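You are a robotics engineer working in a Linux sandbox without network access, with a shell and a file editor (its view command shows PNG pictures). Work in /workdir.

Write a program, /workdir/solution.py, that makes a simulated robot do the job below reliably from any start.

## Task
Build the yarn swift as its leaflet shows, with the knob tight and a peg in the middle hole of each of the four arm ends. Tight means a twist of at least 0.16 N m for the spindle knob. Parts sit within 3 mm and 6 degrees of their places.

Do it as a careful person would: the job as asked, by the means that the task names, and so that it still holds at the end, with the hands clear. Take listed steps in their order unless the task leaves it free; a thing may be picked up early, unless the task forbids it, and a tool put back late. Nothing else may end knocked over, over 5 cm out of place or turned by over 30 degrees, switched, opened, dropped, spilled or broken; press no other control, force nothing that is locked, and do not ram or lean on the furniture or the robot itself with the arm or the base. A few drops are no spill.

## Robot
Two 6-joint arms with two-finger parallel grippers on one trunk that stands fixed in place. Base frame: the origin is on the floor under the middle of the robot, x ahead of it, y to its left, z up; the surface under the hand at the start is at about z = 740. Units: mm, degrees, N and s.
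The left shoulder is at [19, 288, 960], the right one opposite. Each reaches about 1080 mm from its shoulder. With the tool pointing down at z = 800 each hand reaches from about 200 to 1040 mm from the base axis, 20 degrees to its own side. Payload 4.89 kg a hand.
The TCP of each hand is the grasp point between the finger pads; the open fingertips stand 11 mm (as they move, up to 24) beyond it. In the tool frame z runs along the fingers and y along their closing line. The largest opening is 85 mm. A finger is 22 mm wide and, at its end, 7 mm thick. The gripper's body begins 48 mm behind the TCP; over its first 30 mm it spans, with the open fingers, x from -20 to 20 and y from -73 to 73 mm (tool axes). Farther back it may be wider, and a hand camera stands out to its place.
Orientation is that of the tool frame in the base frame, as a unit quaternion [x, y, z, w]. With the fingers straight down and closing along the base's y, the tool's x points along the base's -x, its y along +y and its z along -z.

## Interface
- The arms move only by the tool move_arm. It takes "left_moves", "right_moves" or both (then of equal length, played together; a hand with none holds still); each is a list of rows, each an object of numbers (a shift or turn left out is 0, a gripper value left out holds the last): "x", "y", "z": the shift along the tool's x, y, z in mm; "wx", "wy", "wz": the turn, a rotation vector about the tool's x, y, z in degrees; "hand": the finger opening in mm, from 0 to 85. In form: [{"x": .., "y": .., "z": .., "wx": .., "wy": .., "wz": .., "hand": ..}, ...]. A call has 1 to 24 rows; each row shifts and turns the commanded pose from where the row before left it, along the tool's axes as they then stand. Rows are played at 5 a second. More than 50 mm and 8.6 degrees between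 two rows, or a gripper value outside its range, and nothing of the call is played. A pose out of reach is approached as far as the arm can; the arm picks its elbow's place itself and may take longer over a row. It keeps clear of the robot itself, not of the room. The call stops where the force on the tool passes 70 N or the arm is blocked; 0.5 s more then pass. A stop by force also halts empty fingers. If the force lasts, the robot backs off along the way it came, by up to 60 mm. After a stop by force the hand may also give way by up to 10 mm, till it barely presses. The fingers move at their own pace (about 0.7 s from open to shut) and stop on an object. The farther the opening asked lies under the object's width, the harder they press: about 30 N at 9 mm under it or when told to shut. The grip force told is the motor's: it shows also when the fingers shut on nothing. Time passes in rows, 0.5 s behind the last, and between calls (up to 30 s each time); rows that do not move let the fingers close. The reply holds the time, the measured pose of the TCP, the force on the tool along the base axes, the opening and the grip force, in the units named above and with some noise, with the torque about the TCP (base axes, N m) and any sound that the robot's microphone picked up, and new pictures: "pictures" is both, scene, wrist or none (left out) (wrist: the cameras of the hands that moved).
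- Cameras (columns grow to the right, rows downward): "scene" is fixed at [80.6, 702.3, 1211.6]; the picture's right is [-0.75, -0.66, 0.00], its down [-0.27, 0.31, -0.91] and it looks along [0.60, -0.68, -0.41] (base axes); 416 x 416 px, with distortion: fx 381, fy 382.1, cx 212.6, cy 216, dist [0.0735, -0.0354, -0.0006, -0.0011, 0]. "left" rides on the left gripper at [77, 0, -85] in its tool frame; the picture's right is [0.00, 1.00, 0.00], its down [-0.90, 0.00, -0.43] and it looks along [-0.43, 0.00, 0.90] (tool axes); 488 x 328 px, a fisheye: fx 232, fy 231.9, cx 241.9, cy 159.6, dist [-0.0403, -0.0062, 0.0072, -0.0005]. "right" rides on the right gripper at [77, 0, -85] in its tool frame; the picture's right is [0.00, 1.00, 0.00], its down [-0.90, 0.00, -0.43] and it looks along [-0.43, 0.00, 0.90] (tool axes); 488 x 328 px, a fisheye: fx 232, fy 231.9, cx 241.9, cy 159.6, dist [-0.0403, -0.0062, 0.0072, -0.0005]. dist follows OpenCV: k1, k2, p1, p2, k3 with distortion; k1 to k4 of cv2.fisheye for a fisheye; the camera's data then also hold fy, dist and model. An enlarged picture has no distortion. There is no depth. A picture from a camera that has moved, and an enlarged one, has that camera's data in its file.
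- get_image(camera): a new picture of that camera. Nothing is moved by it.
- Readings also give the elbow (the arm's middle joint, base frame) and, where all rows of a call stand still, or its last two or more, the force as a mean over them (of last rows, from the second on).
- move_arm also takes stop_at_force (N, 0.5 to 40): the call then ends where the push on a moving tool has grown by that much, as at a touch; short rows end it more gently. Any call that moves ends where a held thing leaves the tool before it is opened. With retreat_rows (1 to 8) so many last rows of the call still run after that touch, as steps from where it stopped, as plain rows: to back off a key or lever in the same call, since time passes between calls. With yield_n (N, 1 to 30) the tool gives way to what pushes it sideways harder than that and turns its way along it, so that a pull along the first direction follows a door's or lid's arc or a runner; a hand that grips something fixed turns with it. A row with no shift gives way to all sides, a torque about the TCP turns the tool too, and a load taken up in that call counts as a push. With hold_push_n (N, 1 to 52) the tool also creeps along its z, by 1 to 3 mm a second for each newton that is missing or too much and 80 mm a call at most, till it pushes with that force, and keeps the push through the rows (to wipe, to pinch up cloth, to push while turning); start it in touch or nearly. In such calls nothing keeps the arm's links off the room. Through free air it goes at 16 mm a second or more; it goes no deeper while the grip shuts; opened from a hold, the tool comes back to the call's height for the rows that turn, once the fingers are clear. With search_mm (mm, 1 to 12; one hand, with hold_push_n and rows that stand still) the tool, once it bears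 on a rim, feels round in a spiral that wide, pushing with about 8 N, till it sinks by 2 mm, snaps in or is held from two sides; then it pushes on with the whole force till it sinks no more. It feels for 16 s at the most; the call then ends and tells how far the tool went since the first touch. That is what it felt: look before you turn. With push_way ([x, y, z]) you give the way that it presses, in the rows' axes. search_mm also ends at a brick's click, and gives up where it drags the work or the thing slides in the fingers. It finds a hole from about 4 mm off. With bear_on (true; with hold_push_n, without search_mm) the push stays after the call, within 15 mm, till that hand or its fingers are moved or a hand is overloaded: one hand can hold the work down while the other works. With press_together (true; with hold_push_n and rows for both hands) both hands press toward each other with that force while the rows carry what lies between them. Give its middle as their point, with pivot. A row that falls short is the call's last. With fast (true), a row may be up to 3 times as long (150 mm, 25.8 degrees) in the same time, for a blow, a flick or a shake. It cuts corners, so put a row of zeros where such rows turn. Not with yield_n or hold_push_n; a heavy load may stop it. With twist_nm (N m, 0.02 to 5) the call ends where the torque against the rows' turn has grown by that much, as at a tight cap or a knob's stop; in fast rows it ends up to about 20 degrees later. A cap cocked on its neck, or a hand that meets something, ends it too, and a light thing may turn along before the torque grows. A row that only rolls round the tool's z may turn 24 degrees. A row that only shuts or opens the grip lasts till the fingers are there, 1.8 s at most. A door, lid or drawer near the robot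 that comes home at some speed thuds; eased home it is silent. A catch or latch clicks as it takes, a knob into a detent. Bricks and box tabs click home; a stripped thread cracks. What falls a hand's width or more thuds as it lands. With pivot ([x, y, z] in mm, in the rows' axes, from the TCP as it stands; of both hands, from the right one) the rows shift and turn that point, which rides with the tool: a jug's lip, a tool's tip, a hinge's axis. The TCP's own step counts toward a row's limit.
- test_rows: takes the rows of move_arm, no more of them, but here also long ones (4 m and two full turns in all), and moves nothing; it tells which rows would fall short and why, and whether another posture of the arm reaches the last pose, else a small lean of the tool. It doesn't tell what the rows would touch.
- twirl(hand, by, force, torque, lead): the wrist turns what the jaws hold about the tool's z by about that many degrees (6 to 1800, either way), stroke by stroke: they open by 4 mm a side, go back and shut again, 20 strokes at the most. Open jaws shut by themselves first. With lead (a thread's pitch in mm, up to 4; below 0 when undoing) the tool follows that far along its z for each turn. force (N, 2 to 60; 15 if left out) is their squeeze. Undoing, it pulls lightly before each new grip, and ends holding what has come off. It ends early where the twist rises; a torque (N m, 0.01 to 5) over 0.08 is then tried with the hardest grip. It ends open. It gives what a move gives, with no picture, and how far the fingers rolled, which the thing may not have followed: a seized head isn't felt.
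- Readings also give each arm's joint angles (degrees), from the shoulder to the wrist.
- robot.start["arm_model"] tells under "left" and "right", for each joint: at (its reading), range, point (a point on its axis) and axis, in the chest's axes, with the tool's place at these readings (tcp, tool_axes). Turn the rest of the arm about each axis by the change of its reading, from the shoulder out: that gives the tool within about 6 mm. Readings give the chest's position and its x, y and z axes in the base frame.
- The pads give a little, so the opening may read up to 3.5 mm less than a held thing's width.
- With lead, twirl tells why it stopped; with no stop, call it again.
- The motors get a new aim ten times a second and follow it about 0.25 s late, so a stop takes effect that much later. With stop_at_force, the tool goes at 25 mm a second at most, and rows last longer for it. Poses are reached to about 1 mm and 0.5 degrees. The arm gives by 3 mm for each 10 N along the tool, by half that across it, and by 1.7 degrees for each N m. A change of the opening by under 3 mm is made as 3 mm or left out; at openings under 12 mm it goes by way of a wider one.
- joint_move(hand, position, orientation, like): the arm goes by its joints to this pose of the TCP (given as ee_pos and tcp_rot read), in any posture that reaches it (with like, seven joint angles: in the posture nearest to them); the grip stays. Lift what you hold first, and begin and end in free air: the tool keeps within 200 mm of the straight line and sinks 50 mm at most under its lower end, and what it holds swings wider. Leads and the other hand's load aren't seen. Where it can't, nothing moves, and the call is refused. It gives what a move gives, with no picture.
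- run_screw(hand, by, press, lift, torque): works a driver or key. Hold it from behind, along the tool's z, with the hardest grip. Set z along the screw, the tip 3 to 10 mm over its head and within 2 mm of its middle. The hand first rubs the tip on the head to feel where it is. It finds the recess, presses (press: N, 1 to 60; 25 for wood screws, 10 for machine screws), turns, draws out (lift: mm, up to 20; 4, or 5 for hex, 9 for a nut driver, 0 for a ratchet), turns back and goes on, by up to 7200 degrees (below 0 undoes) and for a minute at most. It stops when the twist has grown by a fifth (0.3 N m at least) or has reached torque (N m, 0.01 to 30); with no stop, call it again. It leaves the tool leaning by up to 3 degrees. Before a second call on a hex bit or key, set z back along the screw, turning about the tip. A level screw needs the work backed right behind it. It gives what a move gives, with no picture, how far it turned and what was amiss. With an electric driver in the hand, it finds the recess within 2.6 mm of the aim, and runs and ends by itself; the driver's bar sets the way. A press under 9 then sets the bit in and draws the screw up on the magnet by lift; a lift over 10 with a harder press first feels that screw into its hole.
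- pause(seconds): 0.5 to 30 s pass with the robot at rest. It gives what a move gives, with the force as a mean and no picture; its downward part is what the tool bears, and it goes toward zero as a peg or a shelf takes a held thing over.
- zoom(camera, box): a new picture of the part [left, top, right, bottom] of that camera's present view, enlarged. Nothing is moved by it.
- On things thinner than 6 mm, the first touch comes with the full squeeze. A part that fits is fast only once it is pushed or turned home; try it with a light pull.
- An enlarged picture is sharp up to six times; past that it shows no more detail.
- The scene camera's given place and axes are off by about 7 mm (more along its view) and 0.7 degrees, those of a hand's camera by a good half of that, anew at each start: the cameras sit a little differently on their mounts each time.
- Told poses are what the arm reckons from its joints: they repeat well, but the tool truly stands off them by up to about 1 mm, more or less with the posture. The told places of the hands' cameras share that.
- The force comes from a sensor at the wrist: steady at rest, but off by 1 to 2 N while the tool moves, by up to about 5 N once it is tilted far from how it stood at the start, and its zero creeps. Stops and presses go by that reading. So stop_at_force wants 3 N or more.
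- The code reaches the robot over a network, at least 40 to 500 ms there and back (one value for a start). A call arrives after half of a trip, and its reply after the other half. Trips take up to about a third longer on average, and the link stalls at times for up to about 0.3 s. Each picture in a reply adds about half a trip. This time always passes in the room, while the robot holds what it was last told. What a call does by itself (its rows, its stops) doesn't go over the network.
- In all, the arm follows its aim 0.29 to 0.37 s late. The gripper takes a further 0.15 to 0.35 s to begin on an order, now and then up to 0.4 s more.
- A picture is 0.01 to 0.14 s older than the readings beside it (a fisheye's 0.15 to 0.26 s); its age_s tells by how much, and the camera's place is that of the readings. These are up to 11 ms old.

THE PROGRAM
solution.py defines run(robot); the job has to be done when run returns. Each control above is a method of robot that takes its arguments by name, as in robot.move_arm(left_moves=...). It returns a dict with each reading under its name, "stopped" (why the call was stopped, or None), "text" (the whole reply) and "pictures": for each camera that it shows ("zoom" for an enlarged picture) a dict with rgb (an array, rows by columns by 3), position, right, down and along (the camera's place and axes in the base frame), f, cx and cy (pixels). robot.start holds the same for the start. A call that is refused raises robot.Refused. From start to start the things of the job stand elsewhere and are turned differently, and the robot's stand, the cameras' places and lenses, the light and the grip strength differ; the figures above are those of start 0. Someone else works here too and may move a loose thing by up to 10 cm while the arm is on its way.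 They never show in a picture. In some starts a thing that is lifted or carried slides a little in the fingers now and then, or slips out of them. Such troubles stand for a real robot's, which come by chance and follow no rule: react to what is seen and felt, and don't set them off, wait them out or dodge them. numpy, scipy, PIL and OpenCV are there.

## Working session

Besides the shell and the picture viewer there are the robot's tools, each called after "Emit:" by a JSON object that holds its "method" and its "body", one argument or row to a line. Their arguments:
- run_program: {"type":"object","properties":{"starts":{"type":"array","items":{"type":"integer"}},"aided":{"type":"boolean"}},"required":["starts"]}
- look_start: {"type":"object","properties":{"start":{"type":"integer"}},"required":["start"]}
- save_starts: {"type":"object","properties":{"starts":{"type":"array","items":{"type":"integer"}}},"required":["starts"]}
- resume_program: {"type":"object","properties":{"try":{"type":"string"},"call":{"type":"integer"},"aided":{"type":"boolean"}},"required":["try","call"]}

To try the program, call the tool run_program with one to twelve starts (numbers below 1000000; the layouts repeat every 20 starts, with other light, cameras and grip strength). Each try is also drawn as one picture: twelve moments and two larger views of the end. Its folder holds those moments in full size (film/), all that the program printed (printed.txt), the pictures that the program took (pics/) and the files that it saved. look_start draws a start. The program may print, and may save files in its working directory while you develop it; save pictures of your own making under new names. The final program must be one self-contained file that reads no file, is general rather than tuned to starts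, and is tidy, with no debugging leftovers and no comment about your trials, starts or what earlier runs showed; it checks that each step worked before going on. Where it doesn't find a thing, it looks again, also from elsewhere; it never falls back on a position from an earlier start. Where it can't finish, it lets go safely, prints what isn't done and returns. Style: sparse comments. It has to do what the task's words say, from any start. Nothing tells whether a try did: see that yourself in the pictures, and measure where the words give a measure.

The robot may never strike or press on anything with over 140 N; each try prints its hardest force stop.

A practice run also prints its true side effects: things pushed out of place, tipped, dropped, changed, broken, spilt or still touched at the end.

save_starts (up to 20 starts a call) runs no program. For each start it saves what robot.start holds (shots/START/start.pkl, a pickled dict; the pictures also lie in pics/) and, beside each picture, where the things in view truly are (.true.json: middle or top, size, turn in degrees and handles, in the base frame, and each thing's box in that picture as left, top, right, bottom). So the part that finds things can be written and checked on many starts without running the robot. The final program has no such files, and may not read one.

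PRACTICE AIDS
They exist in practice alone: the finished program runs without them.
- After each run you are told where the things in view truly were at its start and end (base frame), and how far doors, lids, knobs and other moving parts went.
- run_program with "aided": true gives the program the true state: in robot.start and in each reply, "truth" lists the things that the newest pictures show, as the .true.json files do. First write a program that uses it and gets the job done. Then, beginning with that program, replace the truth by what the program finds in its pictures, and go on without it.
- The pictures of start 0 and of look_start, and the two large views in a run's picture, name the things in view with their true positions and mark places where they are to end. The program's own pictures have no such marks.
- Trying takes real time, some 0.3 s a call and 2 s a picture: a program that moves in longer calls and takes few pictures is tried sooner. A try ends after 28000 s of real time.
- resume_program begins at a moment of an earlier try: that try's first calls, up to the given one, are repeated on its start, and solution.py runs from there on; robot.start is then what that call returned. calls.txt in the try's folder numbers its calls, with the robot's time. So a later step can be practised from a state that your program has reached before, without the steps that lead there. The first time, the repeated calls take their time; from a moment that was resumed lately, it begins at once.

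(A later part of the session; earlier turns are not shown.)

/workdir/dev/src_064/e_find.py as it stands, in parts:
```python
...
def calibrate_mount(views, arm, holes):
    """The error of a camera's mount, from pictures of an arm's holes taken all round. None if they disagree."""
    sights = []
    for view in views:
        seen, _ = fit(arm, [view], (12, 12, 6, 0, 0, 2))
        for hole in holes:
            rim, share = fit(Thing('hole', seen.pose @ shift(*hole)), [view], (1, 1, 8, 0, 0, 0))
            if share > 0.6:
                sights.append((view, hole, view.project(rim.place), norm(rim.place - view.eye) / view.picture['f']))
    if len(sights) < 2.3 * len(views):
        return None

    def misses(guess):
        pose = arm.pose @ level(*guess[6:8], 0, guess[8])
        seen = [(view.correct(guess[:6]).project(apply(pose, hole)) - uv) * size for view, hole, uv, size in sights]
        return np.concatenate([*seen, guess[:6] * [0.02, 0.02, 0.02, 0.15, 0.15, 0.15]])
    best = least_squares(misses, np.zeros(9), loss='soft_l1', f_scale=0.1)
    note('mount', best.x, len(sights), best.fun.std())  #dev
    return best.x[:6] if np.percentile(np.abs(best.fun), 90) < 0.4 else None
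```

```bash
cd /workdir && sed -n 489,700p src/f_bench.py | grep -v '#dev$'
```

```text
        gaps = clearance(footprint(kind), poses, others)
        poses, gaps = poses[gaps > 7], gaps[gaps > 7]
        if kind in ORDER[1:]:
            gaps = np.minimum(gaps, room(kind, inv(self.base) @ poses, ORDER.index(kind)))
        stretch = np.min([hand.posture(poses @ shift(z=110) @ DOWN)[0] for hand in self.hands], 0)
        cost = norm(poses[:, :3, 3] - thing.place) / 150 + over(24, gaps) / 4 + over(stretch, 700) / 30
        for i in [i for i in np.argsort(cost) if gaps[i] > 7][:60:4]:
            if self.choose(thing.at(poses[i]), alike(kind, self.seat(kind)), self.fixtures()):
                yield poses[i]

    def open_spots(self, thing):
        """Places with room all round for a small part, the nearest first."""
        spots = self.places(range(-120, 121, 30), range(-330, 331, 30))
        spots = spots[clearance(ring(12) * 45 + 8 * Z, spots, self.things(but=thing)) > 25]
        return sorted(spots, key=lambda T: norm(T[:3, 3] - thing.place))

    def way_to_spare_spot(self, thing):
        for spot in self.spare_spots(thing):
            if not np.allclose(np.abs(inv(spot) @ thing.pose)[:2], np.eye(4)[:2], atol=[0.1, 0.1, 0.5, 12]):
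                if way := self.choose(thing, alike(thing.kind, spot), self.things(but=thing)):
                    return way
        return None

    def way_aside(self, thing):
        """The way to a spare spot. A fallen part that cannot be stood up at once is first laid out in the open."""
        way, others = self.way_to_spare_spot(thing), self.things(but=thing)
        if way or not thing.fallen:
            return way
        for spot, yaw in product(self.open_spots(thing)[:15:3], range(0, 360, 45)):
            way = self.choose(thing, [spot @ turn(Z, yaw) @ on_side(thing.kind)], others)
            if way and self.after(way).way_to_spare_spot(thing.at(way.goal)):
                return way
        return None

    def after(self, way):
        """How things would stand after this move."""
        trial = copy(self)
        trial.take_off(way.thing)
        if norm((way.goal - self.base)[:2, 3]) < 1:
            trial.built = [*self.built, way.thing.kind]
        else:
            trial.loose.append(way.thing.at(way.goal))
        return trial

    def next_move(self):
        """The way to move the next part of the leaflet, or else one that has to make way or to be stood up."""
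        thing, *later = (self.part(kind) for kind in ORDER[len(self.built):])
        for other in later:
            if other.fallen or room(other.kind, [inv(self.base) @ other.pose], len(self.built) + 1)[0] < 5:
                return self.way_aside(other)
        goals, others = alike(thing.kind, self.seat(thing.kind)), self.things(but=thing)
        if not thing.fallen and (way := self.choose(thing, goals, others)):
            return way
        for other in later:
            if not thing.fallen and self.choose(thing, goals, [t for t in others if t is not other]):
                return self.way_aside(other)
        return self.way_aside(thing)

    def rehearse(self, limit=80):
        """What it would cost to build the rest of the swift where it stands."""
        trial, total = self, 0 if self.arm_gaps([self.base])[0] > 10 else np.inf
        while len(trial.built) < len(ORDER) and total < limit:
            way = trial.next_move()
            if way is None:
                return np.inf
            trial, total = trial.after(way), total + way.cost + 2
        return total if total < limit else np.inf

    def arm_gaps(self, sites):
        arms = np.concatenate([apply(SEATS[kind], footprint(kind)) for kind in ('pale arm', 'dark arm')])
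        return clearance(arms, sites, self.fixtures())

    def turning_gaps(self, sites):
        return clearance(ring(120) * 201 + 45 * Z, sites, self.fixtures())

    def turns_freely(self):
        return self.turning_gaps([self.base])[0] > 6

    def choose_site(self):
        """Where to set the spindle foot down: clear of the fixtures, within reach, and few parts have to make way."""
        sites = self.places(range(-30, 91, 5), range(-150, 251, 10), range(0, 180, 5))
        feet = np.abs(apply(inv(self.mat), sites[:, None, :3, 3] + 130 * ring(4) @ sites[:, :3, :3].transpose(0, 2, 1)))
        gaps = self.arm_gaps(sites)
        good = (gaps > 12) & (feet[..., 0].max(1) < 160)
        sites, cost = sites[good], over(25, gaps[good]) / 15
        for stage, kind in enumerate(ORDER):
            if stage:
                gaps = room(kind, inv(sites) @ self.part(kind).pose, stage)
                cost += np.where(gaps < 8, 5, over(25, gaps) / 12)
            stretch = np.min([np.maximum(hand.posture(sites @ shift(z=120) @ DOWN)[0],
                                         hand.posture(shift(*self.part(kind).place + 90 * Z) @ DOWN)[0] - 25)
                              for hand in self.hands], 0)
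            cost += over(stretch, 740) / 50
        best, site = 50 + 20 * self.variety, None
        for attempt in range(30):
            i = cost.argmin()
            total = self.at(sites[i]).rehearse(best - cost[i]) + cost[i]
            if total < best:
                best, site = total, sites[i]
            if site is not None and attempt >= 5:
                break
            cost[np.abs(sites - sites[i])[:, :2].reshape(-1, 8) @ [100, 0, 0, 1, 100, 0, 0, 1] < 45] = np.inf
        if site is None:
            raise Trouble('no room for the swift on the mat')
        return site

    def turning_site(self, hand):
        """The nearest place where the arms turn all round, and where this hand and the pegs' hand reach."""
        poses = self.places(range(-30, 60, 5), range(-200, 201, 5))
        hubs, gaps = poses[:, :3, 3], self.turning_gaps(poses)
        other = min(self.hands, key=lambda hand: hand.posture(self.part('stand').pose @ DOWN)[0])
        arc = [turn(Z, angle * -other.sign) @ shift(145, 0, 155) @ DOWN for angle in range(135, 300, 20)]
        stretch = other.posture(poses[:, None] @ arc)[0].max(1)
        stretch = np.maximum(stretch, hand.posture(poses @ shift(z=130) @ DOWN)[0])
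        cost = over(28, gaps) / 8 + over(stretch, 720) / 30 + norm(hubs - self.base[:3, 3]) / 200
        cost[(gaps < 12) | (stretch > REACH)] = np.inf
        if cost.min() == np.inf:
            raise Trouble('no room for the arms to turn')
        return hubs[cost.argmin()]

    def way_to_room(self, good):
        """The shortest clear way to drag the swift to a place that passes this test."""
        body = apply(inv(self.base), np.concatenate([thing.surface for thing in self.swift()]))
        others = [*self.loose, Thing('behind', self.mat)]
        least = min(5, clearance(body, [self.base], others)[0] - 0.5)
        for way in sorted((self.places(range(-30, 46, 25), range(-200, 251, 25)) - self.base)[:, :3, 3], key=norm):
            path = [shift(*way * k) @ self.base for k in np.linspace(0, 1, int(norm(way) / 8) + 2)]
            if norm(way) > 20 and clearance(body, path, others).min() > least and good(self.at(path[-1])):
                return way
        raise Trouble('no room to go on, wherever the swift stands')

    def peg_ways(self, spin):
        """For each empty arm end, with the arms turned so, the best way to bring a peg there."""
        trial = copy(self)
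        trial.spin, ways = spin, []
        for end in self.empty():
            goals = [trial.hole(end) @ level(0, 0, -TENON, yaw) for yaw in (0, 180)]
            pegs = [thing for thing in self.loose if thing.kind == 'peg' and thing.upright]
            ways.append(cheapest(trial.choose(peg, goals, trial.things(but=peg)) for peg in pegs))
        return list(filter(None, ways))

    def next_peg(self):
        """The way to move the next peg, or None, and the arms' angle for it: over the feet, or the swift would tip."""
        way = cheapest(self.way_aside(thing) for thing in self.loose if thing.fallen)
        if way or (abs(wrap(self.spin, 90)) < 10 and (way := cheapest(self.peg_ways(self.spin)))):
            return way, self.spin
        ways = {spin: self.peg_ways(spin) for spin in (0, 180, 90, -90) if abs(wrap(spin - self.spin)) > 9}
        spin = max(ways, key=lambda spin: len(ways[spin]) - spin % 180 / 200 - abs(wrap(spin - self.spin)) / 900)
        return cheapest(ways[spin]), spin
```

```bash
cd /workdir && grep -v '#dev$' src/g_job.py
```

```text
# ---------------------------------------------------------------- the job

TIGHT = 0.26  # N m
SAG = 12.0  # how far an arm's middle hole sinks as the arms tip on the spindle
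GIVE = 0.2  # and how much farther for each newton


class Job(Planner):
    def wanted(self):
        """What should be in sight on the mat; what is hardest to mistake comes first."""
        away = self.built + [load.kind for load in self.loads()]
        parts = [kind for kind in (*ORDER[:2], 'dark arm', 'pale arm', 'collar', 'knob') if kind not in away]
        return ['stand'] + ['swift'] * bool(self.built) + parts + ['peg']

    # ------------------------------------------------------------ handling

    def descend(self, hand, goal, kind):
        if not hand.move(goal, settle=2, stop_at_force=4):
            raise Trouble(f'the hand touched something on its way down to the {kind}')

    def close_on(self, hand, kind):
        hand.grip(max(WIDTHS[kind] - 12, 0))
        if abs(hand.width + 1 - WIDTHS[kind]) > 4:
            raise Trouble(f'the fingers did not close on the {kind}')

    def pick(self, way):
        hand, thing, others = way.hand, way.thing, self.things(but=way.thing)
        self.give_way_to(hand)
        self.travel(hand, shift(z=HOVER) @ thing.pose @ way.grip, WIDTHS[thing.kind] + 14)
        for height, play in ((35, 8), (0, 3)):
            thing = self.inspect(thing, self.close_ups(hand, thing), thing.play(play), others)
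            self.descend(hand, shift(z=height) @ thing.pose @ way.grip, thing.kind)
        self.close_on(hand, thing.kind)
        self.take_off(way.thing)
        held = inv(hand.pose) @ thing.pose
        hand.held = thing.at(shift(y=-(held @ way.grip)[1, 3]) @ held)  # the fingers centre it
        on_spindle = self.built and norm((thing.pose - self.base)[:2, 3]) < 8
        hand.rise(MAT_Z + TIP + 14 - thing.place[2] if on_spindle else LIFT, step=12)

    def release(self, hand, kind):
        hand.held = None
        hand.grip(WIDTHS[kind] + 14)
        hand.rise(HOVER - 10, step=25, settle=2)

    def put(self, hand, goal):
        """Lays the held part on the mat, or stands a peg in its stand. At a pinch it lets go where the part touches."""
        self.travel(hand, shift(z=LIFT) @ goal @ inv(hand.held.pose))
        before, seen = hand.load, self.measure_load(hand)
        if norm((hand.load.surface - before.surface)[:, :2]).max() > 30:
            raise Trouble(f'the {before.kind} has slid too far in the fingers')
        tool = goal @ inv(hand.held.pose)
        if hand.held.kind == 'peg' and hand.load.upright:
            hand.arrive(shift(z=TENON + 5) @ tool)
            self.lower(hand, goal[2, 3])
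        elif hand.move(shift(z=8) @ tool, stop_at_force=4):
            hand.move(shift(z=-5) @ tool, step=2, stop_at_force=3)
        load = hand.load
        if load.place[2] > goal[2, 3] + (15 if load.fallen else 6) and seen and not self.variety:
            raise Trouble(f'something is in the way of the {load.kind}')
        self.release(hand, load.kind)
        load = load.at(shift(*(load.pose - goal)[:2, 3]) @ goal)
        self.loose.append(self.inspect(load, self.close_ups(hand, load), load.play(6), self.things()))

    def lower(self, hand, height):
        """Slides the held part down to this height, feeling for the hole or the notch where it catches."""
        for attempt in range(5):
            hand.rise(height - 3 - hand.load.place[2], step=2, stop_at_force=3)
            short = hand.load.place[2] - height
            if short < 3.5 or attempt == 4:
                return short < 3.5
            push = {'hold_push_n': 3, 'push_way': (-hand.aim[2, :3]).tolist()}
            if short < 12 and (hand.held.kind, attempt % 2) in (('cross foot', 0), ('cross foot', 1), ('dark arm', 1)):
                hand.follow([turn(Z, a, hand.load.place) @ hand.aim for a in (1, 2, 1, 0, -1, -2, -1, 0)], **push)
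            else:
                hand.follow([hand.aim] * 2, search_mm=2 + attempt // 2, **push)

    def stack(self, hand, goal):
        """Sets the held part on the spindle."""
        kind = hand.held.kind
        facing, above = inv(self.seat(kind)) @ goal, TIP - SEATS[kind][2, 3]
        for _ in range(3):
            self.locate(self.look_twice(hand, shift(z=above + 14) @ goal @ inv(hand.held.pose), self.top()))
            seen = self.measure_load(hand)
            goal = self.seat(kind) @ facing
            tool = goal @ inv(hand.held.pose)
            if not seen or clearance(gripper(WIDTHS[kind] + 14).surface, [tool], self.swift())[0] < 1.5:
                raise Trouble(f'the {kind} has slid too far in the fingers')
            hand.arrive(shift(z=above + 5) @ tool)
            down = self.lower(hand, goal[2, 3] + (6 if kind == 'knob' else 0))
            if hand.load.place[2] < MAT_Z + TIP - 6:
                # the feet may have been dragged along
                self.base = shift(*(hand.load.pose - goal)[:2, 3]) @ self.base
            if down:
                break
            hand.rise(MAT_Z + TIP + 14 - hand.load.place[2], step=10, settle=2)
        else:
            raise Trouble(f'the {kind} would not go on the spindle')
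        self.release(hand, kind)
        self.find_on_spindle(hand, kind)
        if kind not in self.built:
            raise Trouble(f'the {kind} is not seated')

    # ------------------------------------------------------------ feet, collar and arms

    def get_ready(self):
        if self.mat is None:
            self.find_mat()
        if raw := [hand for hand in self.hands if not hand.calibrated]:
            self.survey(['stand', 'pale arm'])
        for hand in raw:
            self.calibrate(hand)
        self.survey(self.wanted())

    def build(self):
        if not self.built:
            self.base = self.choose_site()
        for _ in range(18):
            if self.built == ORDER:
                return
            if way := self.next_move():
                self.bring(way)
            elif self.built:
                self.drag(self.way_to_room(lambda trial: trial.rehearse() < np.inf))
            else:
                break
        raise Trouble('no way to bring the parts to their places')

    def bring(self, way):
        self.pick(way)
        if norm((way.goal - self.base)[:2, 3]) > 1:
            self.put(way.hand, way.goal)
        elif self.built:
            self.stack(way.hand, way.goal)
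        else:
            self.put(way.hand, way.goal)
            self.base = self.site = self.loose.pop().pose
            self.built.append(way.thing.kind)

    def over_hub(self, way=(0, 0, 0)):
        """Brings a hand over the spindle, its fingers closing along this way, and measures where the swift stands."""
        tool = level(*self.base[:2, 3], MAT_Z + 165, wrap(np.degrees(np.arctan2(-way[0], way[1])), 180)) @ DOWN
        ends = shift(z=-35) @ [tool, shift(*way) @ tool]
        hand = min(self.hands, key=lambda hand: hand.posture(ends)[0].max() + norm((hand.pose - self.base)[:3, 3]) / 4)
        self.give_way_to(hand)
        self.travel(hand, tool, 46)
        self.locate(self.close_ups(hand, self.top()))
        return hand

    def slide(self, hand, way):
        if norm(way) > 8:
            self.base = shift(*way) @ self.base
            if not hand.move(shift(*way) @ hand.aim, stop_at_force=12):
                raise Trouble('the swift caught on something')

    def drag(self, way):
        """Slides the swift over the mat by its knob, or by the tip of its spindle."""
        hand, kind = self.over_hub(way), 'knob' if 'knob' in self.built else 'spindle foot'
        self.descend(hand, shift(*(self.base - hand.aim)[:3, 3] + 93 * Z) @ hand.aim, kind)
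        self.close_on(hand, kind)
        self.slide(hand, way)
        self.release(hand, kind)
        self.locate(self.close_ups(hand, self.top()), 14)

    # ------------------------------------------------------------ the knob

    def take_knob(self, hand):
        """Grips the knob with the wrist wound back; tells the twist that the sensor shows without load."""
        tools = np.array([level(*self.base[:2, 3], MAT_Z + 96, yaw) @ DOWN for yaw in range(0, 360, 2)])
        tool = tools[np.argmin(np.abs(hand.posture(tools)[1] - hand.sign * (ROLL - 3)))]
        if norm((hand.pose - tool)[:3, 3]) > 15:
            self.travel(hand, shift(z=40) @ tool, 46)
            self.descend(hand, tool, 'knob')
        else:
            hand.grip(42)
            hand.roll(hand.sign * (hand.posture(hand.aim)[1] - hand.posture(tool)[1]), 23)
            hand.move(shift(3, 3, 3) @ tool, tool)
        zero = hand.twist
        self.close_on(hand, 'knob')
        return zero

    def stroke(self, hand):
        """Turns the knob step by step, by nearly a turn or till it is tight; tells the twist on it."""
        zero = self.take_knob(hand)
        hand.rise(-1.2)
        hand.roll(4, 9)
        twist, firm = hand.twist - zero, 0
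        while twist < TIGHT and firm < 12 and hand.sign * hand.posture(hand.aim)[1] > 18 - ROLL:
            firm = firm + 1 if twist > 0.07 else 0
            if firm in (3, 5, 7, 9):
                # the feet turn along on the mat unless they are pressed down
                hand.rise(-1.5)
            hand.roll(4 if firm else 18, 9)
            twist = hand.twist - zero
        return twist

    def tighten(self):
        """Runs the knob on, slides the swift by it to where the arms can turn, and makes it tight."""
        hand = self.over_hub()
        for count in range(11):
            twist = self.stroke(hand)
            if count == 1 or (count == 0 and twist >= TIGHT):
                self.slide(hand, self.turning_site(hand) - self.base[:3, 3])
            if twist >= TIGHT:
                break
        self.release(hand, 'knob')
        arms, views = self.arms(), self.close_ups(hand, self.arms())
        # the whole swift may have turned along
        trials = [arms.at(arms.pose @ turn(Z, yaw)) for yaw in range(-42, 20, 12)]
        turned, _ = best_of(fit(trial, views, (5, 5, 1, 1, 1, 8), self.all_but('arm')) for trial in trials)
        self.base = self.base @ turn(Z, yaw_of(inv(arms.pose) @ turned.pose))
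        self.locate(views, 8)
        knob = Thing('knob', self.seat('knob'))
        found = self.inspect(knob, views, (0.7, 0.7, 12, 0, 0, 0), [self.top()])
        if twist < TIGHT or found.place[2] > knob.place[2] + 3:
            raise Trouble('the knob did not get tight')
        self.tight = True

    # ------------------------------------------------------------ the pegs

    def turn_arms(self, spin):
        """Turns the arms to this angle on the feet, holding one of them near the hub."""
        def arc(end, angle):
            tool = self.hole(end) @ shift(-85, 0, 10) @ DOWN
            return [turn(Z, a, self.base[:3, 3]) @ tool for a in np.linspace(0, angle, int(abs(angle) / 7) + 2)]

        def strain(hand, end, angle):
            stretch, roll = hand.posture(shift(z=HOVER) @ arc(end, angle))
            return max(np.abs(np.unwrap(roll, period=360)).max() - ROLL, stretch.max() - REACH) + abs(angle) / 10

        if not self.turns_freely():
            self.drag(self.way_to_room(Planner.turns_freely))
        angle = wrap(spin - self.spin)
        ways = product(self.hands, range(4), (angle, angle - 360 * np.sign(angle)))
        hand, end, angle = min(ways, key=lambda way: strain(*way))
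        self.give_way_to(hand)
        self.travel(hand, shift(z=HOVER) @ arc(end, angle)[0], 44)
        self.locate(self.close_ups(hand, self.top()), 8)
        poses = arc(end, angle + wrap(spin - self.spin - angle))
        self.descend(hand, poses[0], 'arm')
        self.close_on(hand, 'pale arm')
        self.spin = spin
        if not hand.follow(poses[1:] + poses[-1:], stop_at_force=12):
            raise Trouble('the arms do not turn freely')
        self.release(hand, 'pale arm')
        self.locate(self.close_ups(hand, self.top()), 8)

    def find_hole(self, hand, end, hover):
        """Goes over a middle hole and measures its mouth; the arms may hang to one side."""
        arm = Thing('dark arm' if end % 2 else 'pale arm', self.hole(end) @ shift(-145, 0, -16))
        views = self.look_twice(hand, hover, arm, 145)
        found = self.inspect(arm, views, (4, 4, 0.5, 3.5, 3.5, 5), self.all_but(arm.kind))
        self.follow_arm(arm, found)
        return found.pose @ shift(145, 0, 16)

    def press_peg(self, hand, mouth):
        """Rocks the held peg home and tells how deep it went. The arm tips under any push, so the peg leans along."""
        hand.rise(MAT_Z + 41 - hand.load.place[2], step=1.5, stop_at_force=3)
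        hand.move(turn(mouth[:3, 1], 5.5, hand.load.place + 2 * Z) @ hand.aim, step=2)
        hand.move(shift(*-24 * hand.load.pose[:3, 2]) @ hand.aim, step=2, stop_at_force=8)
        depth = 0
        for force in (15, 19, 19, 24):
            angles, pivot = (0, 0, 0, 0, 1, 2, 3, 2, 1, 0, -1, -2, -3, -2, -1, 0), hand.load.place + 6 * Z
            hand.follow([turn(mouth[:3, 1], angle, pivot) @ hand.aim for angle in angles], hold_push_n=force)
            before, depth = depth, MAT_Z + 64 - SAG - hand.load.place[2] - GIVE * hand.force[2]
            if depth < 5 or TENON - 1 < depth < before + 1:
                break
        return depth

    def set_peg(self, hand, goal):
        end = min(self.empty(), key=lambda end: norm((self.hole(end) - goal)[:3, 3]))
        facing = inv(self.hole(end)) @ goal
        for aside in (0, 0, 2, -2):
            mouth = self.find_hole(hand, end, shift(z=TENON + 20) @ self.hole(end) @ facing @ inv(hand.held.pose))
            if not self.measure_load(hand):
                raise Trouble('the peg has slid too far in the fingers')
            tool = level(*mouth[:3, 3], yaw_of(hand.load.pose)) @ inv(hand.held.pose) @ shift(aside)
            hand.arrive(shift(z=5) @ tool)
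            unloaded = hand.weight()
            depth = self.press_peg(hand, mouth)
            if depth > TENON - 3:
                break
            hand.move(shift(z=16) @ tool, step=3, settle=2)
            if hand.weight() > unloaded + 2:
                # it does not come out again: the swift hangs on it
                break
        else:
            raise Trouble('a peg would not go into its hole')
        hand.move(shift(z=MAT_Z + 64 - max(depth, TENON) - (tool @ hand.held.pose)[2, 3]) @ tool, step=2, settle=2)
        self.release(hand, 'peg')
        if not self.sees(hand, self.peg_in(end), self.things(), 3):
            raise Trouble('a peg did not stay in its hole')
        self.filled.append(end)
        if depth <= TENON - 3:
            self.stuck.append(TENON - depth)

    def set_pegs(self):
        for _ in range(18):
            if not self.empty():
                break
            way, spin = self.next_peg()
            if way is None:
                self.drag(self.way_to_room(lambda trial: trial.next_peg()[0]))
            elif spin != self.spin:
                self.turn_arms(spin)
            else:
                self.pick(way)
                (self.put if way.thing.fallen else self.set_peg)(way.hand, way.goal)
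        if self.empty():
            raise Trouble('no way to bring a peg to an empty hole')
        if abs(wrap(self.spin, 180)) > 3:
            self.turn_arms(self.spin - wrap(self.spin, 180))

    # ------------------------------------------------------------ mishaps

    def lay_aside(self, hand):
        """Puts the held part on a spare spot. A small one that is held too askew for that is let down in the open."""
        load, fingers = hand.load, gripper(WIDTHS[hand.held.kind] + 14).surface
        self.give_way_to(hand)
        for spot in self.spare_spots(load):
            goals = alike(load.kind, spot)
            tools = goals @ inv(hand.held.pose)
            stretch, roll = hand.posture(shift(z=HOVER) @ tools)
            good = (stretch < REACH + 5) & (np.abs(roll) < ROLL) & ~awkward(shift(z=4) @ tools, fingers)
            good &= clearance(fingers, tools, self.things()) > 2
            if good.any():
                return self.put(hand, goals[np.where(good, stretch + np.abs(roll), np.inf).argmin()])
        if load.kind in ROUND and (spots := self.open_spots(load)):
            self.travel(hand, shift(*(spots[0] - load.axes)[:2, 3]) @ hand.aim)
            self.set_down(hand)
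        raise Trouble(f'no good place for the {load.kind}')

    def set_down(self, hand):
        """The last resort: lowers the held part till it touches something, and lets go."""
        hand.rise(MAT_Z - 5 - hand.load.surface[:, 2].min(), stop_at_force=3)
        self.release(hand, hand.held.kind)

    def back_off(self, hand):
        if hand.pose[2, 3] < MAT_Z + 200:
            if not hand.held:
                hand.grip(min(max(hand.width + 10, 22), 85))
            hand.rise(MAT_Z + 205 - hand.pose[2, 3], step=15)

    def recover(self):
        """After a mishap: hands up, a new look at everything, and a held part laid aside."""
        for hand in self.hands:
            self.back_off(hand)
        try:
            if self.base is not None:
                self.survey(self.wanted())
        finally:
            # also when something was not found: the load may hide it
            for hand in self.hands:
                if hand.held:
                    self.lay_aside(hand)
        if len(self.built) == 1 and norm(self.feet().surface - self.feet().at(self.site).surface).max() > 15:
            self.loose.append(Thing(self.built.pop(), self.base))

    def leave(self, hand):
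        for step in (self.back_off, self.lay_aside, self.set_down, self.rest):
            with suppress(Trouble, self.robot.Refused):
                if self.mat is not None and (hand.held or step not in (self.lay_aside, self.set_down)):
                    step(hand)

    def work(self, steps):
        """Does the steps, with a new look after each mishap, and leaves the hands empty and clear."""
        mishaps = Counter()
        while steps and sum(mishaps.values()) < 20 and self.variety < 4:
            try:
                if mishaps:
                    self.recover()
                while steps:
                    steps[0]()
                    steps.pop(0)
                    self.variety = 0
            except (Trouble, self.robot.Refused) as trouble:
                print('Mishap:', trouble)
                self.variety = mishaps[str(trouble), len(self.filled)]
                mishaps[str(trouble), len(self.filled)] += 1
        for hand in sorted(self.hands, key=lambda hand: not hand.held):
            self.leave(hand)

    def undone(self):
        faults = [f'the {kind} is not fitted' for kind in ORDER if kind not in self.built]
        faults += ['the knob is not tight'] * (not self.tight)
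        faults += [f'{len(self.empty())} of the arm ends have no peg'] * bool(self.empty())
        return faults + [f'a peg is stuck {short:.0f} mm short of home' for short in self.stuck]


def run(robot):
    job = Job(robot)
    job.work([job.get_ready, job.build, job.tighten, job.set_pegs])
    print('Not done: ' + '; '.join(job.undone()) if job.undone() else 'The swift is built.')
```

```bash
cd /workdir && sed -i 's/np.percentile(np.abs(best.fun), 90) < 0.4 else None/np.percentile(np.abs(best.fun), 90) < 0.8 else None/' src/e_find.py && sh dev/build.sh final && python3 dev/undef.py; awk 'length>120' solution.py; grep -n "note(\|truth\|#dev" solution.py; diff solution.py dev/final_064.py; cp solution.py dev/final_065.py; cp -r src dev/src_065
```

```text
1648 solution.py
undefined set()
attrs set()
unused {None, 'run', '_', '__init__'}
627c627
<     return best.x[:6] if np.percentile(np.abs(best.fun), 90) < 0.8 else None
---
>     return best.x[:6] if np.percentile(np.abs(best.fun), 90) < 0.4 else None
```

Emit:
{"method": "run_program", "body": {
  "starts": [180,181,182,183,184,185,186,187,188,189]
}}

```text
start 180: the program ran to its end; ended at 903 s after 511 calls; force stops 0; side effects: none; picture: runs/065_start180/film.png
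truly, at the start (base frame, mm): spindle foot middle [786.0, 3.0, 790.0], turned 80.0 degrees; cross foot middle [677.0, 274.0, 760.0], turned 92.0 degrees; bearing collar middle [597.0, 314.0, 766.0], turned 39.0 degrees; pale swift arm middle [526.0, 248.0, 759.0], turned -89.0 degrees; dark swift arm middle [595.0, -135.0, 759.0], turned -89.0 degrees; swift peg middle [691.0, -213.0, 810.0], turned -89.0 degrees; swift peg middle [692.0, -273.0, 810.0], turned -89.0 degrees; swift peg middle [751.0, -212.0, 810.0], turned -89.0 degrees; swift peg middle [752.0, -272.0, 810.0], turned -89.0 degrees; spindle knob middle [667.0, -95.0, 764.0], turned -16.0 degrees; swift board middle [665.0, 61.0, 753.0], turned -89.0 degrees; yellow baby jumper middle [972.0, -209.0, 769.0], its own corners (two of the hem, then the upper outer ends) [[931.0, -138.0, 746.0], [1038.0, -319.0, 749.0], [1023.0, -179.0, 748.0], [1015.0, -181.0, 745.0]], the middle of its top edge [1009.0, -152.0, 759.0], 21% lying open; finishing basket middle [975.0, -225.0, 780.0], turned -90.0 degrees; swift leaflet middle [981.0, 194.0, 873.0], turned -89.0 degrees
truly, at the end (base frame, mm): spindle foot middle [648.0, 51.0, 790.0], turned 124.0 degrees; cross foot middle [648.0, 51.0, 760.0], turned 34.0 degrees; bearing collar middle [648.0, 50.0, 784.0], turned 17.0 degrees; pale swift arm middle [649.0, 51.0, 807.0], turned 124.0 degrees; dark swift arm middle [649.0, 51.0, 807.0], turned 34.0 degrees; swift peg middle [768.0, 130.0, 859.0], turned 78.0 degrees; swift peg middle [569.0, 169.0, 859.0], turned 78.0 degrees; swift peg middle [530.0, -28.0, 859.0], turned -71.0 degrees; swift peg middle [728.0, -69.0, 859.0], turned 169.0 degrees; spindle knob middle [648.0, 51.0, 830.0],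 turned -5.0 degrees
The swift is built.

start 181: the program ran to its end; ended at 826 s after 492 calls; force stops 0; side effects: none; picture: runs/065_start181/film.png
truly, at the start (base frame, mm): spindle foot middle [887.0, -127.0, 790.0], turned 89.0 degrees; cross foot middle [851.0, 212.0, 760.0], turned -86.0 degrees; bearing collar middle [732.0, 284.0, 766.0], turned -125.0 degrees; pale swift arm middle [625.0, 200.0, 759.0], turned -90.0 degrees; dark swift arm middle [683.0, -185.0, 759.0], turned -90.0 degrees; swift peg middle [777.0, -266.0, 810.0], turned -90.0 degrees; swift peg middle [776.0, -326.0, 810.0], turned -90.0 degrees; swift peg middle [837.0, -266.0, 810.0], turned -90.0 degrees; swift peg middle [836.0, -326.0, 810.0], turned -90.0 degrees; spindle knob middle [748.0, -137.0, 764.0], turned 74.0 degrees; swift board middle [759.0, 9.0, 753.0], turned -90.0 degrees
truly, at the end (base frame, mm): spindle foot middle [730.0, 53.0, 790.0], turned 124.0 degrees; cross foot middle [729.0, 53.0, 760.0], turned -146.0 degrees; bearing collar middle [730.0, 53.0, 784.0], turned -148.0 degrees; pale swift arm middle [730.0, 53.0, 807.0], turned 124.0 degrees; dark swift arm middle [730.0, 53.0, 807.0], turned 34.0 degrees; swift peg middle [848.0, 133.0, 859.0], turned 79.0 degrees; swift peg middle [649.0, 171.0, 859.0], turned 79.0 degrees; swift peg middle [612.0, -27.0, 859.0], turned -71.0 degrees; swift peg middle [810.0, -66.0, 859.0], turned 169.0 degrees; spindle knob middle [730.0, 53.0, 830.0], turned 96.0 degrees
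The swift is built.

start 182: the program ran to its end; ended at 797 s after 535 calls; force stops 0; side effects: none; picture: runs/065_start182/film.png
truly, at the start (base frame, mm): spindle foot middle [802.0, -34.0, 790.0], turned 86.0 degrees; cross foot middle [655.0, 480.0, 760.0], turned -118.0 degrees; bearing collar middle [778.0, 371.0, 766.0], turned -100.0 degrees; pale swift arm middle [521.0, 350.0, 759.0], turned -91.0 degrees; dark swift arm middle [577.0, -36.0, 759.0], turned -91.0 degrees; swift peg middle [670.0, -117.0, 810.0], turned -91.0 degrees; swift peg middle [670.0, -177.0, 810.0], turned -91.0 degrees; swift peg middle [730.0, -118.0, 810.0], turned -91.0 degrees; swift peg middle [730.0, -178.0, 810.0], turned -91.0 degrees; spindle knob middle [632.0, 23.0, 764.0], turned -90.0 degrees; swift board middle [654.0, 158.0, 753.0], turned -91.0 degrees; yellow baby jumper middle [972.0, -109.0, 769.0], its own corners (two of the hem, then the upper outer ends) [[931.0, -38.0, 746.0], [1038.0, -219.0, 749.0], [1023.0, -79.0, 748.0], [1015.0, -81.0, 745.0]], the middle of its top edge [1009.0, -52.0, 759.0], 21% lying open; finishing basket middle [975.0, -125.0, 780.0], turned -90.0 degrees
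truly, at the end (base frame, mm): spindle foot middle [625.0, 134.0, 790.0], turned 24.0 degrees; cross foot middle [625.0, 135.0, 760.0], turned 114.0 degrees; bearing collar middle [625.0, 134.0, 784.0], turned -124.0 degrees; pale swift arm middle [625.0, 134.0, 807.0], turned -155.0 degrees; dark swift arm middle [625.0, 134.0, 807.0], turned -65.0 degrees; swift peg middle [496.0, 73.0, 859.0], turned -110.0 degrees; swift peg middle [687.0, 4.0, 859.0], turned -124.0 degrees; swift peg middle [754.0, 195.0, 859.0], turned -20.0 degrees; swift peg middle [564.0, 263.0, 859.0], turned -20.0 degrees; spindle knob middle [625.0, 134.0, 830.0], turned -102.0 degrees
Mishap: the dark arm slipped out of the fingers
Mishap: the dark arm slipped out of the fingers
The swift is built.

start 183: the program ran to its end; ended at 905 s after 529 calls; force stops 0; side effects: none; picture: runs/065_start183/film.png
truly, at the start (base frame, mm): spindle foot middle [747.0, -22.0, 790.0], turned 65.0 degrees; cross foot middle [747.0, 301.0, 760.0], turned 86.0 degrees; bearing collar middle [609.0, 250.0, 766.0], turned -84.0 degrees; pale swift arm middle [513.0, 191.0, 759.0], turned -90.0 degrees; dark swift arm middle [562.0, -3.0, 759.0], turned -91.0 degrees; swift peg middle [668.0, -274.0, 810.0], turned -90.0 degrees; swift peg middle [668.0, -334.0, 810.0], turned -90.0 degrees; swift peg middle [728.0, -274.0, 810.0], turned -90.0 degrees; swift peg middle [728.0, -334.0, 810.0], turned -90.0 degrees; spindle knob middle [639.0, -148.0, 764.0], turned 119.0 degrees; swift board middle [648.0, 1.0, 753.0], turned -90.0 degrees
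truly, at the end (base frame, mm): spindle foot middle [629.0, -1.0, 790.0], turned 123.0 degrees; cross foot middle [629.0, -1.0, 760.0], turned 33.0 degrees; bearing collar middle [629.0, -1.0, 784.0], turned -114.0 degrees; pale swift arm middle [629.0, -2.0, 807.0], turned -54.0 degrees; dark swift arm middle [629.0, -1.0, 807.0], turned -144.0 degrees; swift peg middle [514.0, -85.0, 859.0], turned -99.0 degrees; swift peg middle [713.0, -117.0, 859.0], turned -99.0 degrees; swift peg middle [745.0, 83.0, 858.0], turned -55.0 degrees; swift peg middle [546.0, 114.0, 859.0], turned -8.0 degrees; spindle knob middle [629.0, -1.0, 830.0], turned 126.0 degrees
Mishap: the cross foot slipped out of the fingers
The swift is built.

start 184: the program ran to its end; ended at 863 s after 505 calls; force stops 0; side effects: none; picture: runs/065_start184/film.png
truly, at the start (base frame, mm): spindle foot middle [883.0, 69.0, 790.0], turned -77.0 degrees; cross foot middle [791.0, 358.0, 760.0], turned -93.0 degrees; bearing collar middle [894.0, 313.0, 766.0], turned -43.0 degrees; pale swift arm middle [634.0, 254.0, 759.0], turned -91.0 degrees; dark swift arm middle [691.0, -132.0, 759.0], turned -91.0 degrees; swift peg middle [784.0, -213.0, 810.0], turned -91.0 degrees; swift peg middle [784.0, -273.0, 810.0], turned -91.0 degrees; swift peg middle [844.0, -213.0, 810.0], turned -91.0 degrees; swift peg middle [844.0, -273.0, 810.0], turned -91.0 degrees; spindle knob middle [748.0, -118.0, 764.0], turned 88.0 degrees; swift board middle [767.0, 63.0, 753.0], turned -91.0 degrees
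truly, at the end (base frame, mm): spindle foot middle [735.0, 39.0, 790.0], turned -161.0 degrees; cross foot middle [734.0, 39.0, 760.0], turned -71.0 degrees; bearing collar middle [735.0, 39.0, 784.0], turned -84.0 degrees; pale swift arm middle [735.0, 39.0, 807.0], turned 20.0 degrees; dark swift arm middle [735.0, 39.0, 807.0], turned 110.0 degrees; swift peg middle [684.0, 174.0, 859.0], turned 51.0 degrees; swift peg middle [869.0, 89.0, 859.0], turned 155.0 degrees; swift peg middle [600.0, -10.0, 859.0], turned -70.0 degrees; swift peg middle [784.0, -95.0, 859.0], turned 155.0 degrees; spindle knob middle [735.0, 39.0, 830.0], turned 97.0 degrees
The swift is built.

start 185: the program ran to its end; ended at 775 s after 499 calls; force stops 0; side effects: none; picture: runs/065_start185/film.png
truly, at the start (base frame, mm): spindle foot middle [670.0, 237.0, 790.0], turned 5.0 degrees; cross foot middle [645.0, 415.0, 760.0], turned -90.0 degrees; bearing collar middle [583.0, 481.0, 766.0], turned 72.0 degrees; pale swift arm middle [475.0, 350.0, 759.0], turned -90.0 degrees; dark swift arm middle [536.0, -35.0, 759.0], turned -90.0 degrees; swift peg middle [630.0, -115.0, 810.0], turned -90.0 degrees; swift peg middle [630.0, -175.0, 810.0], turned -90.0 degrees; swift peg middle [690.0, -115.0, 810.0], turned -90.0 degrees; swift peg middle [690.0, -175.0, 810.0], turned -90.0 degrees; spindle knob middle [590.0, -33.0, 764.0], turned -35.0 degrees; swift board middle [610.0, 160.0, 753.0], turned -90.0 degrees; swift leaflet middle [925.0, 264.0, 873.0], turned -92.0 degrees
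truly, at the end (base frame, mm): spindle foot middle [591.0, 122.0, 790.0], turned -54.0 degrees; cross foot middle [591.0, 122.0, 760.0], turned 36.0 degrees; bearing collar middle [590.0, 122.0, 784.0], turned 31.0 degrees; pale swift arm middle [591.0, 122.0, 807.0], turned -52.0 degrees; dark swift arm middle [591.0, 122.0, 807.0], turned -142.0 degrees; swift peg middle [478.0, 34.0, 859.0], turned -97.0 degrees; swift peg middle [704.0, 209.0, 859.0], turned -53.0 degrees; swift peg middle [679.0, 8.0, 859.0], turned -82.0 degrees; swift peg middle [503.0, 236.0, 859.0], turned -9.0 degrees; spindle knob middle [591.0, 122.0, 830.0], turned -23.0 degrees
The swift is built.

start 186: the program ran to its end; ended at 962 s after 509 calls; force stops 0; side effects: none; picture: runs/065_start186/film.png
truly, at the start (base frame, mm): spindle foot middle [721.0, 81.0, 790.0], turned -130.0 degrees; cross foot middle [699.0, 395.0, 760.0], turned -154.0 degrees; bearing collar middle [712.0, 261.0, 766.0], turned -55.0 degrees; pale swift arm middle [525.0, 250.0, 759.0], turned -90.0 degrees; dark swift arm middle [586.0, -135.0, 759.0], turned -90.0 degrees; swift peg middle [680.0, -215.0, 810.0], turned -90.0 degrees; swift peg middle [680.0, -275.0, 810.0], turned -90.0 degrees; swift peg middle [740.0, -215.0, 810.0], turned -90.0 degrees; swift peg middle [740.0, -275.0, 810.0], turned -90.0 degrees; spindle knob middle [636.0, -125.0, 764.0], turned -98.0 degrees; swift board middle [660.0, 60.0, 753.0], turned -90.0 degrees
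truly, at the end (base frame, mm): spindle foot middle [631.0, 133.0, 790.0], turned -73.0 degrees; cross foot middle [631.0, 133.0, 760.0], turned -163.0 degrees; bearing collar middle [631.0, 133.0, 784.0], turned -55.0 degrees; pale swift arm middle [631.0, 133.0, 807.0], turned 106.0 degrees; dark swift arm middle [631.0, 133.0, 807.0], turned -164.0 degrees; swift peg middle [590.0, 270.0, 859.0], turned 151.0 degrees; swift peg middle [768.0, 174.0, 859.0], turned 151.0 degrees; swift peg middle [495.0, 93.0, 859.0], turned -59.0 degrees; swift peg middle [671.0, -4.0, 859.0], turned 151.0 degrees; spindle knob middle [631.0, 133.0, 830.0], turned -69.0 degrees
The swift is built.

start 187: the program ran to its end; ended at 983 s after 505 calls; force stops 0; side effects: none; picture: runs/065_start187/film.png
truly, at the start (base frame, mm): spindle foot middle [867.0, 166.0, 790.0], turned 94.0 degrees; cross foot middle [770.0, 414.0, 760.0], turned 94.0 degrees; bearing collar middle [708.0, 436.0, 766.0], turned -170.0 degrees; pale swift arm middle [615.0, 295.0, 759.0], turned -88.0 degrees; dark swift arm middle [687.0, -88.0, 759.0], turned -88.0 degrees; swift peg middle [783.0, -165.0, 810.0], turned -88.0 degrees; swift peg middle [785.0, -225.0, 810.0], turned -88.0 degrees; swift peg middle [843.0, -164.0, 810.0], turned -88.0 degrees; swift peg middle [845.0, -224.0, 810.0], turned -88.0 degrees; spindle knob middle [768.0, -67.0, 764.0], turned 115.0 degrees; swift board middle [756.0, 109.0, 753.0], turned -88.0 degrees
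truly, at the end (base frame, mm): spindle foot middle [726.0, 63.0, 790.0], turned 26.0 degrees; cross foot middle [726.0, 63.0, 760.0], turned 116.0 degrees; bearing collar middle [726.0, 63.0, 784.0], turned -178.0 degrees; pale swift arm middle [727.0, 63.0, 807.0], turned 26.0 degrees; dark swift arm middle [727.0, 63.0, 807.0], turned 116.0 degrees; swift peg middle [856.0, 125.0, 859.0], turned 71.0 degrees; swift peg middle [664.0, 192.0, 859.0], turned 56.0 degrees; swift peg middle [597.0, 1.0, 859.0], turned -66.0 degrees; swift peg middle [788.0, -66.0, 859.0], turned 161.0 degrees; spindle knob middle [726.0, 63.0, 830.0], turned 116.0 degrees
Mishap: a peg did not stay in its hole
The swift is built.

start 188: the program ran to its end; ended at 799 s after 494 calls; force stops 0; side effects: none; picture: runs/065_start188/film.png
truly, at the start (base frame, mm): spindle foot middle [826.0, 63.0, 790.0], turned 122.0 degrees; cross foot middle [823.0, 410.0, 760.0], turned -56.0 degrees; bearing collar middle [686.0, 377.0, 766.0], turned -31.0 degrees; pale swift arm middle [619.0, 295.0, 759.0], turned -89.0 degrees; dark swift arm middle [688.0, -89.0, 759.0], turned -89.0 degrees; swift peg middle [784.0, -166.0, 810.0], turned -89.0 degrees; swift peg middle [786.0, -226.0, 810.0], turned -89.0 degrees; swift peg middle [844.0, -165.0, 810.0], turned -89.0 degrees; swift peg middle [846.0, -225.0, 810.0], turned -89.0 degrees; spindle knob middle [768.0, -92.0, 764.0], turned -89.0 degrees; swift board middle [758.0, 108.0, 753.0], turned -89.0 degrees
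truly, at the end (base frame, mm): spindle foot middle [728.0, 69.0, 790.0], turned 139.0 degrees; cross foot middle [728.0, 69.0, 760.0], turned 49.0 degrees; bearing collar middle [728.0, 69.0, 784.0], turned -70.0 degrees; pale swift arm middle [728.0, 69.0, 807.0], turned 138.0 degrees; dark swift arm middle [728.0, 69.0, 807.0], turned -132.0 degrees; swift peg middle [823.0, 175.0, 859.0], turned 93.0 degrees; swift peg middle [835.0, -28.0, 859.0], turned 78.0 degrees; swift peg middle [633.0, -38.0, 859.0], turned -70.0 degrees; swift peg middle [621.0, 164.0, 859.0], turned 93.0 degrees; spindle knob middle [728.0, 69.0, 830.0], turned -46.0 degrees
The swift is built.

start 189: the program ran to its end; ended at 872 s after 519 calls; force stops 0; side effects: none; picture: runs/065_start189/film.png
truly, at the start (base frame, mm): spindle foot middle [905.0, 171.0, 790.0], turned -83.0 degrees; cross foot middle [794.0, 412.0, 760.0], turned 12.0 degrees; bearing collar middle [798.0, 307.0, 766.0], turned -149.0 degrees; pale swift arm middle [632.0, 303.0, 759.0], turned -90.0 degrees; dark swift arm middle [690.0, -83.0, 759.0], turned -90.0 degrees; swift peg middle [784.0, -164.0, 810.0], turned -90.0 degrees; swift peg middle [783.0, -224.0, 810.0], turned -90.0 degrees; swift peg middle [844.0, -164.0, 810.0], turned -90.0 degrees; swift peg middle [843.0, -224.0, 810.0], turned -90.0 degrees; spindle knob middle [765.0, -56.0, 764.0], turned 142.0 degrees; swift board middle [766.0, 112.0, 753.0], turned -90.0 degrees
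truly, at the end (base frame, mm): spindle foot middle [734.0, 72.0, 790.0], turned -57.0 degrees; cross foot middle [733.0, 72.0, 760.0], turned 33.0 degrees; bearing collar middle [734.0, 72.0, 784.0], turned -156.0 degrees; pale swift arm middle [734.0, 72.0, 807.0], turned 123.0 degrees; dark swift arm middle [734.0, 72.0, 807.0], turned -148.0 degrees; swift peg middle [855.0, 149.0, 859.0], turned 77.0 degrees; swift peg middle [656.0, 193.0, 859.0], turned 62.0 degrees; swift peg middle [614.0, -4.0, 859.0], turned -73.0 degrees; swift peg middle [810.0, -48.0, 859.0], turned 167.0 degrees; spindle knob middle [734.0, 72.0, 830.0], turned 152.0 degrees
The swift is built.
```

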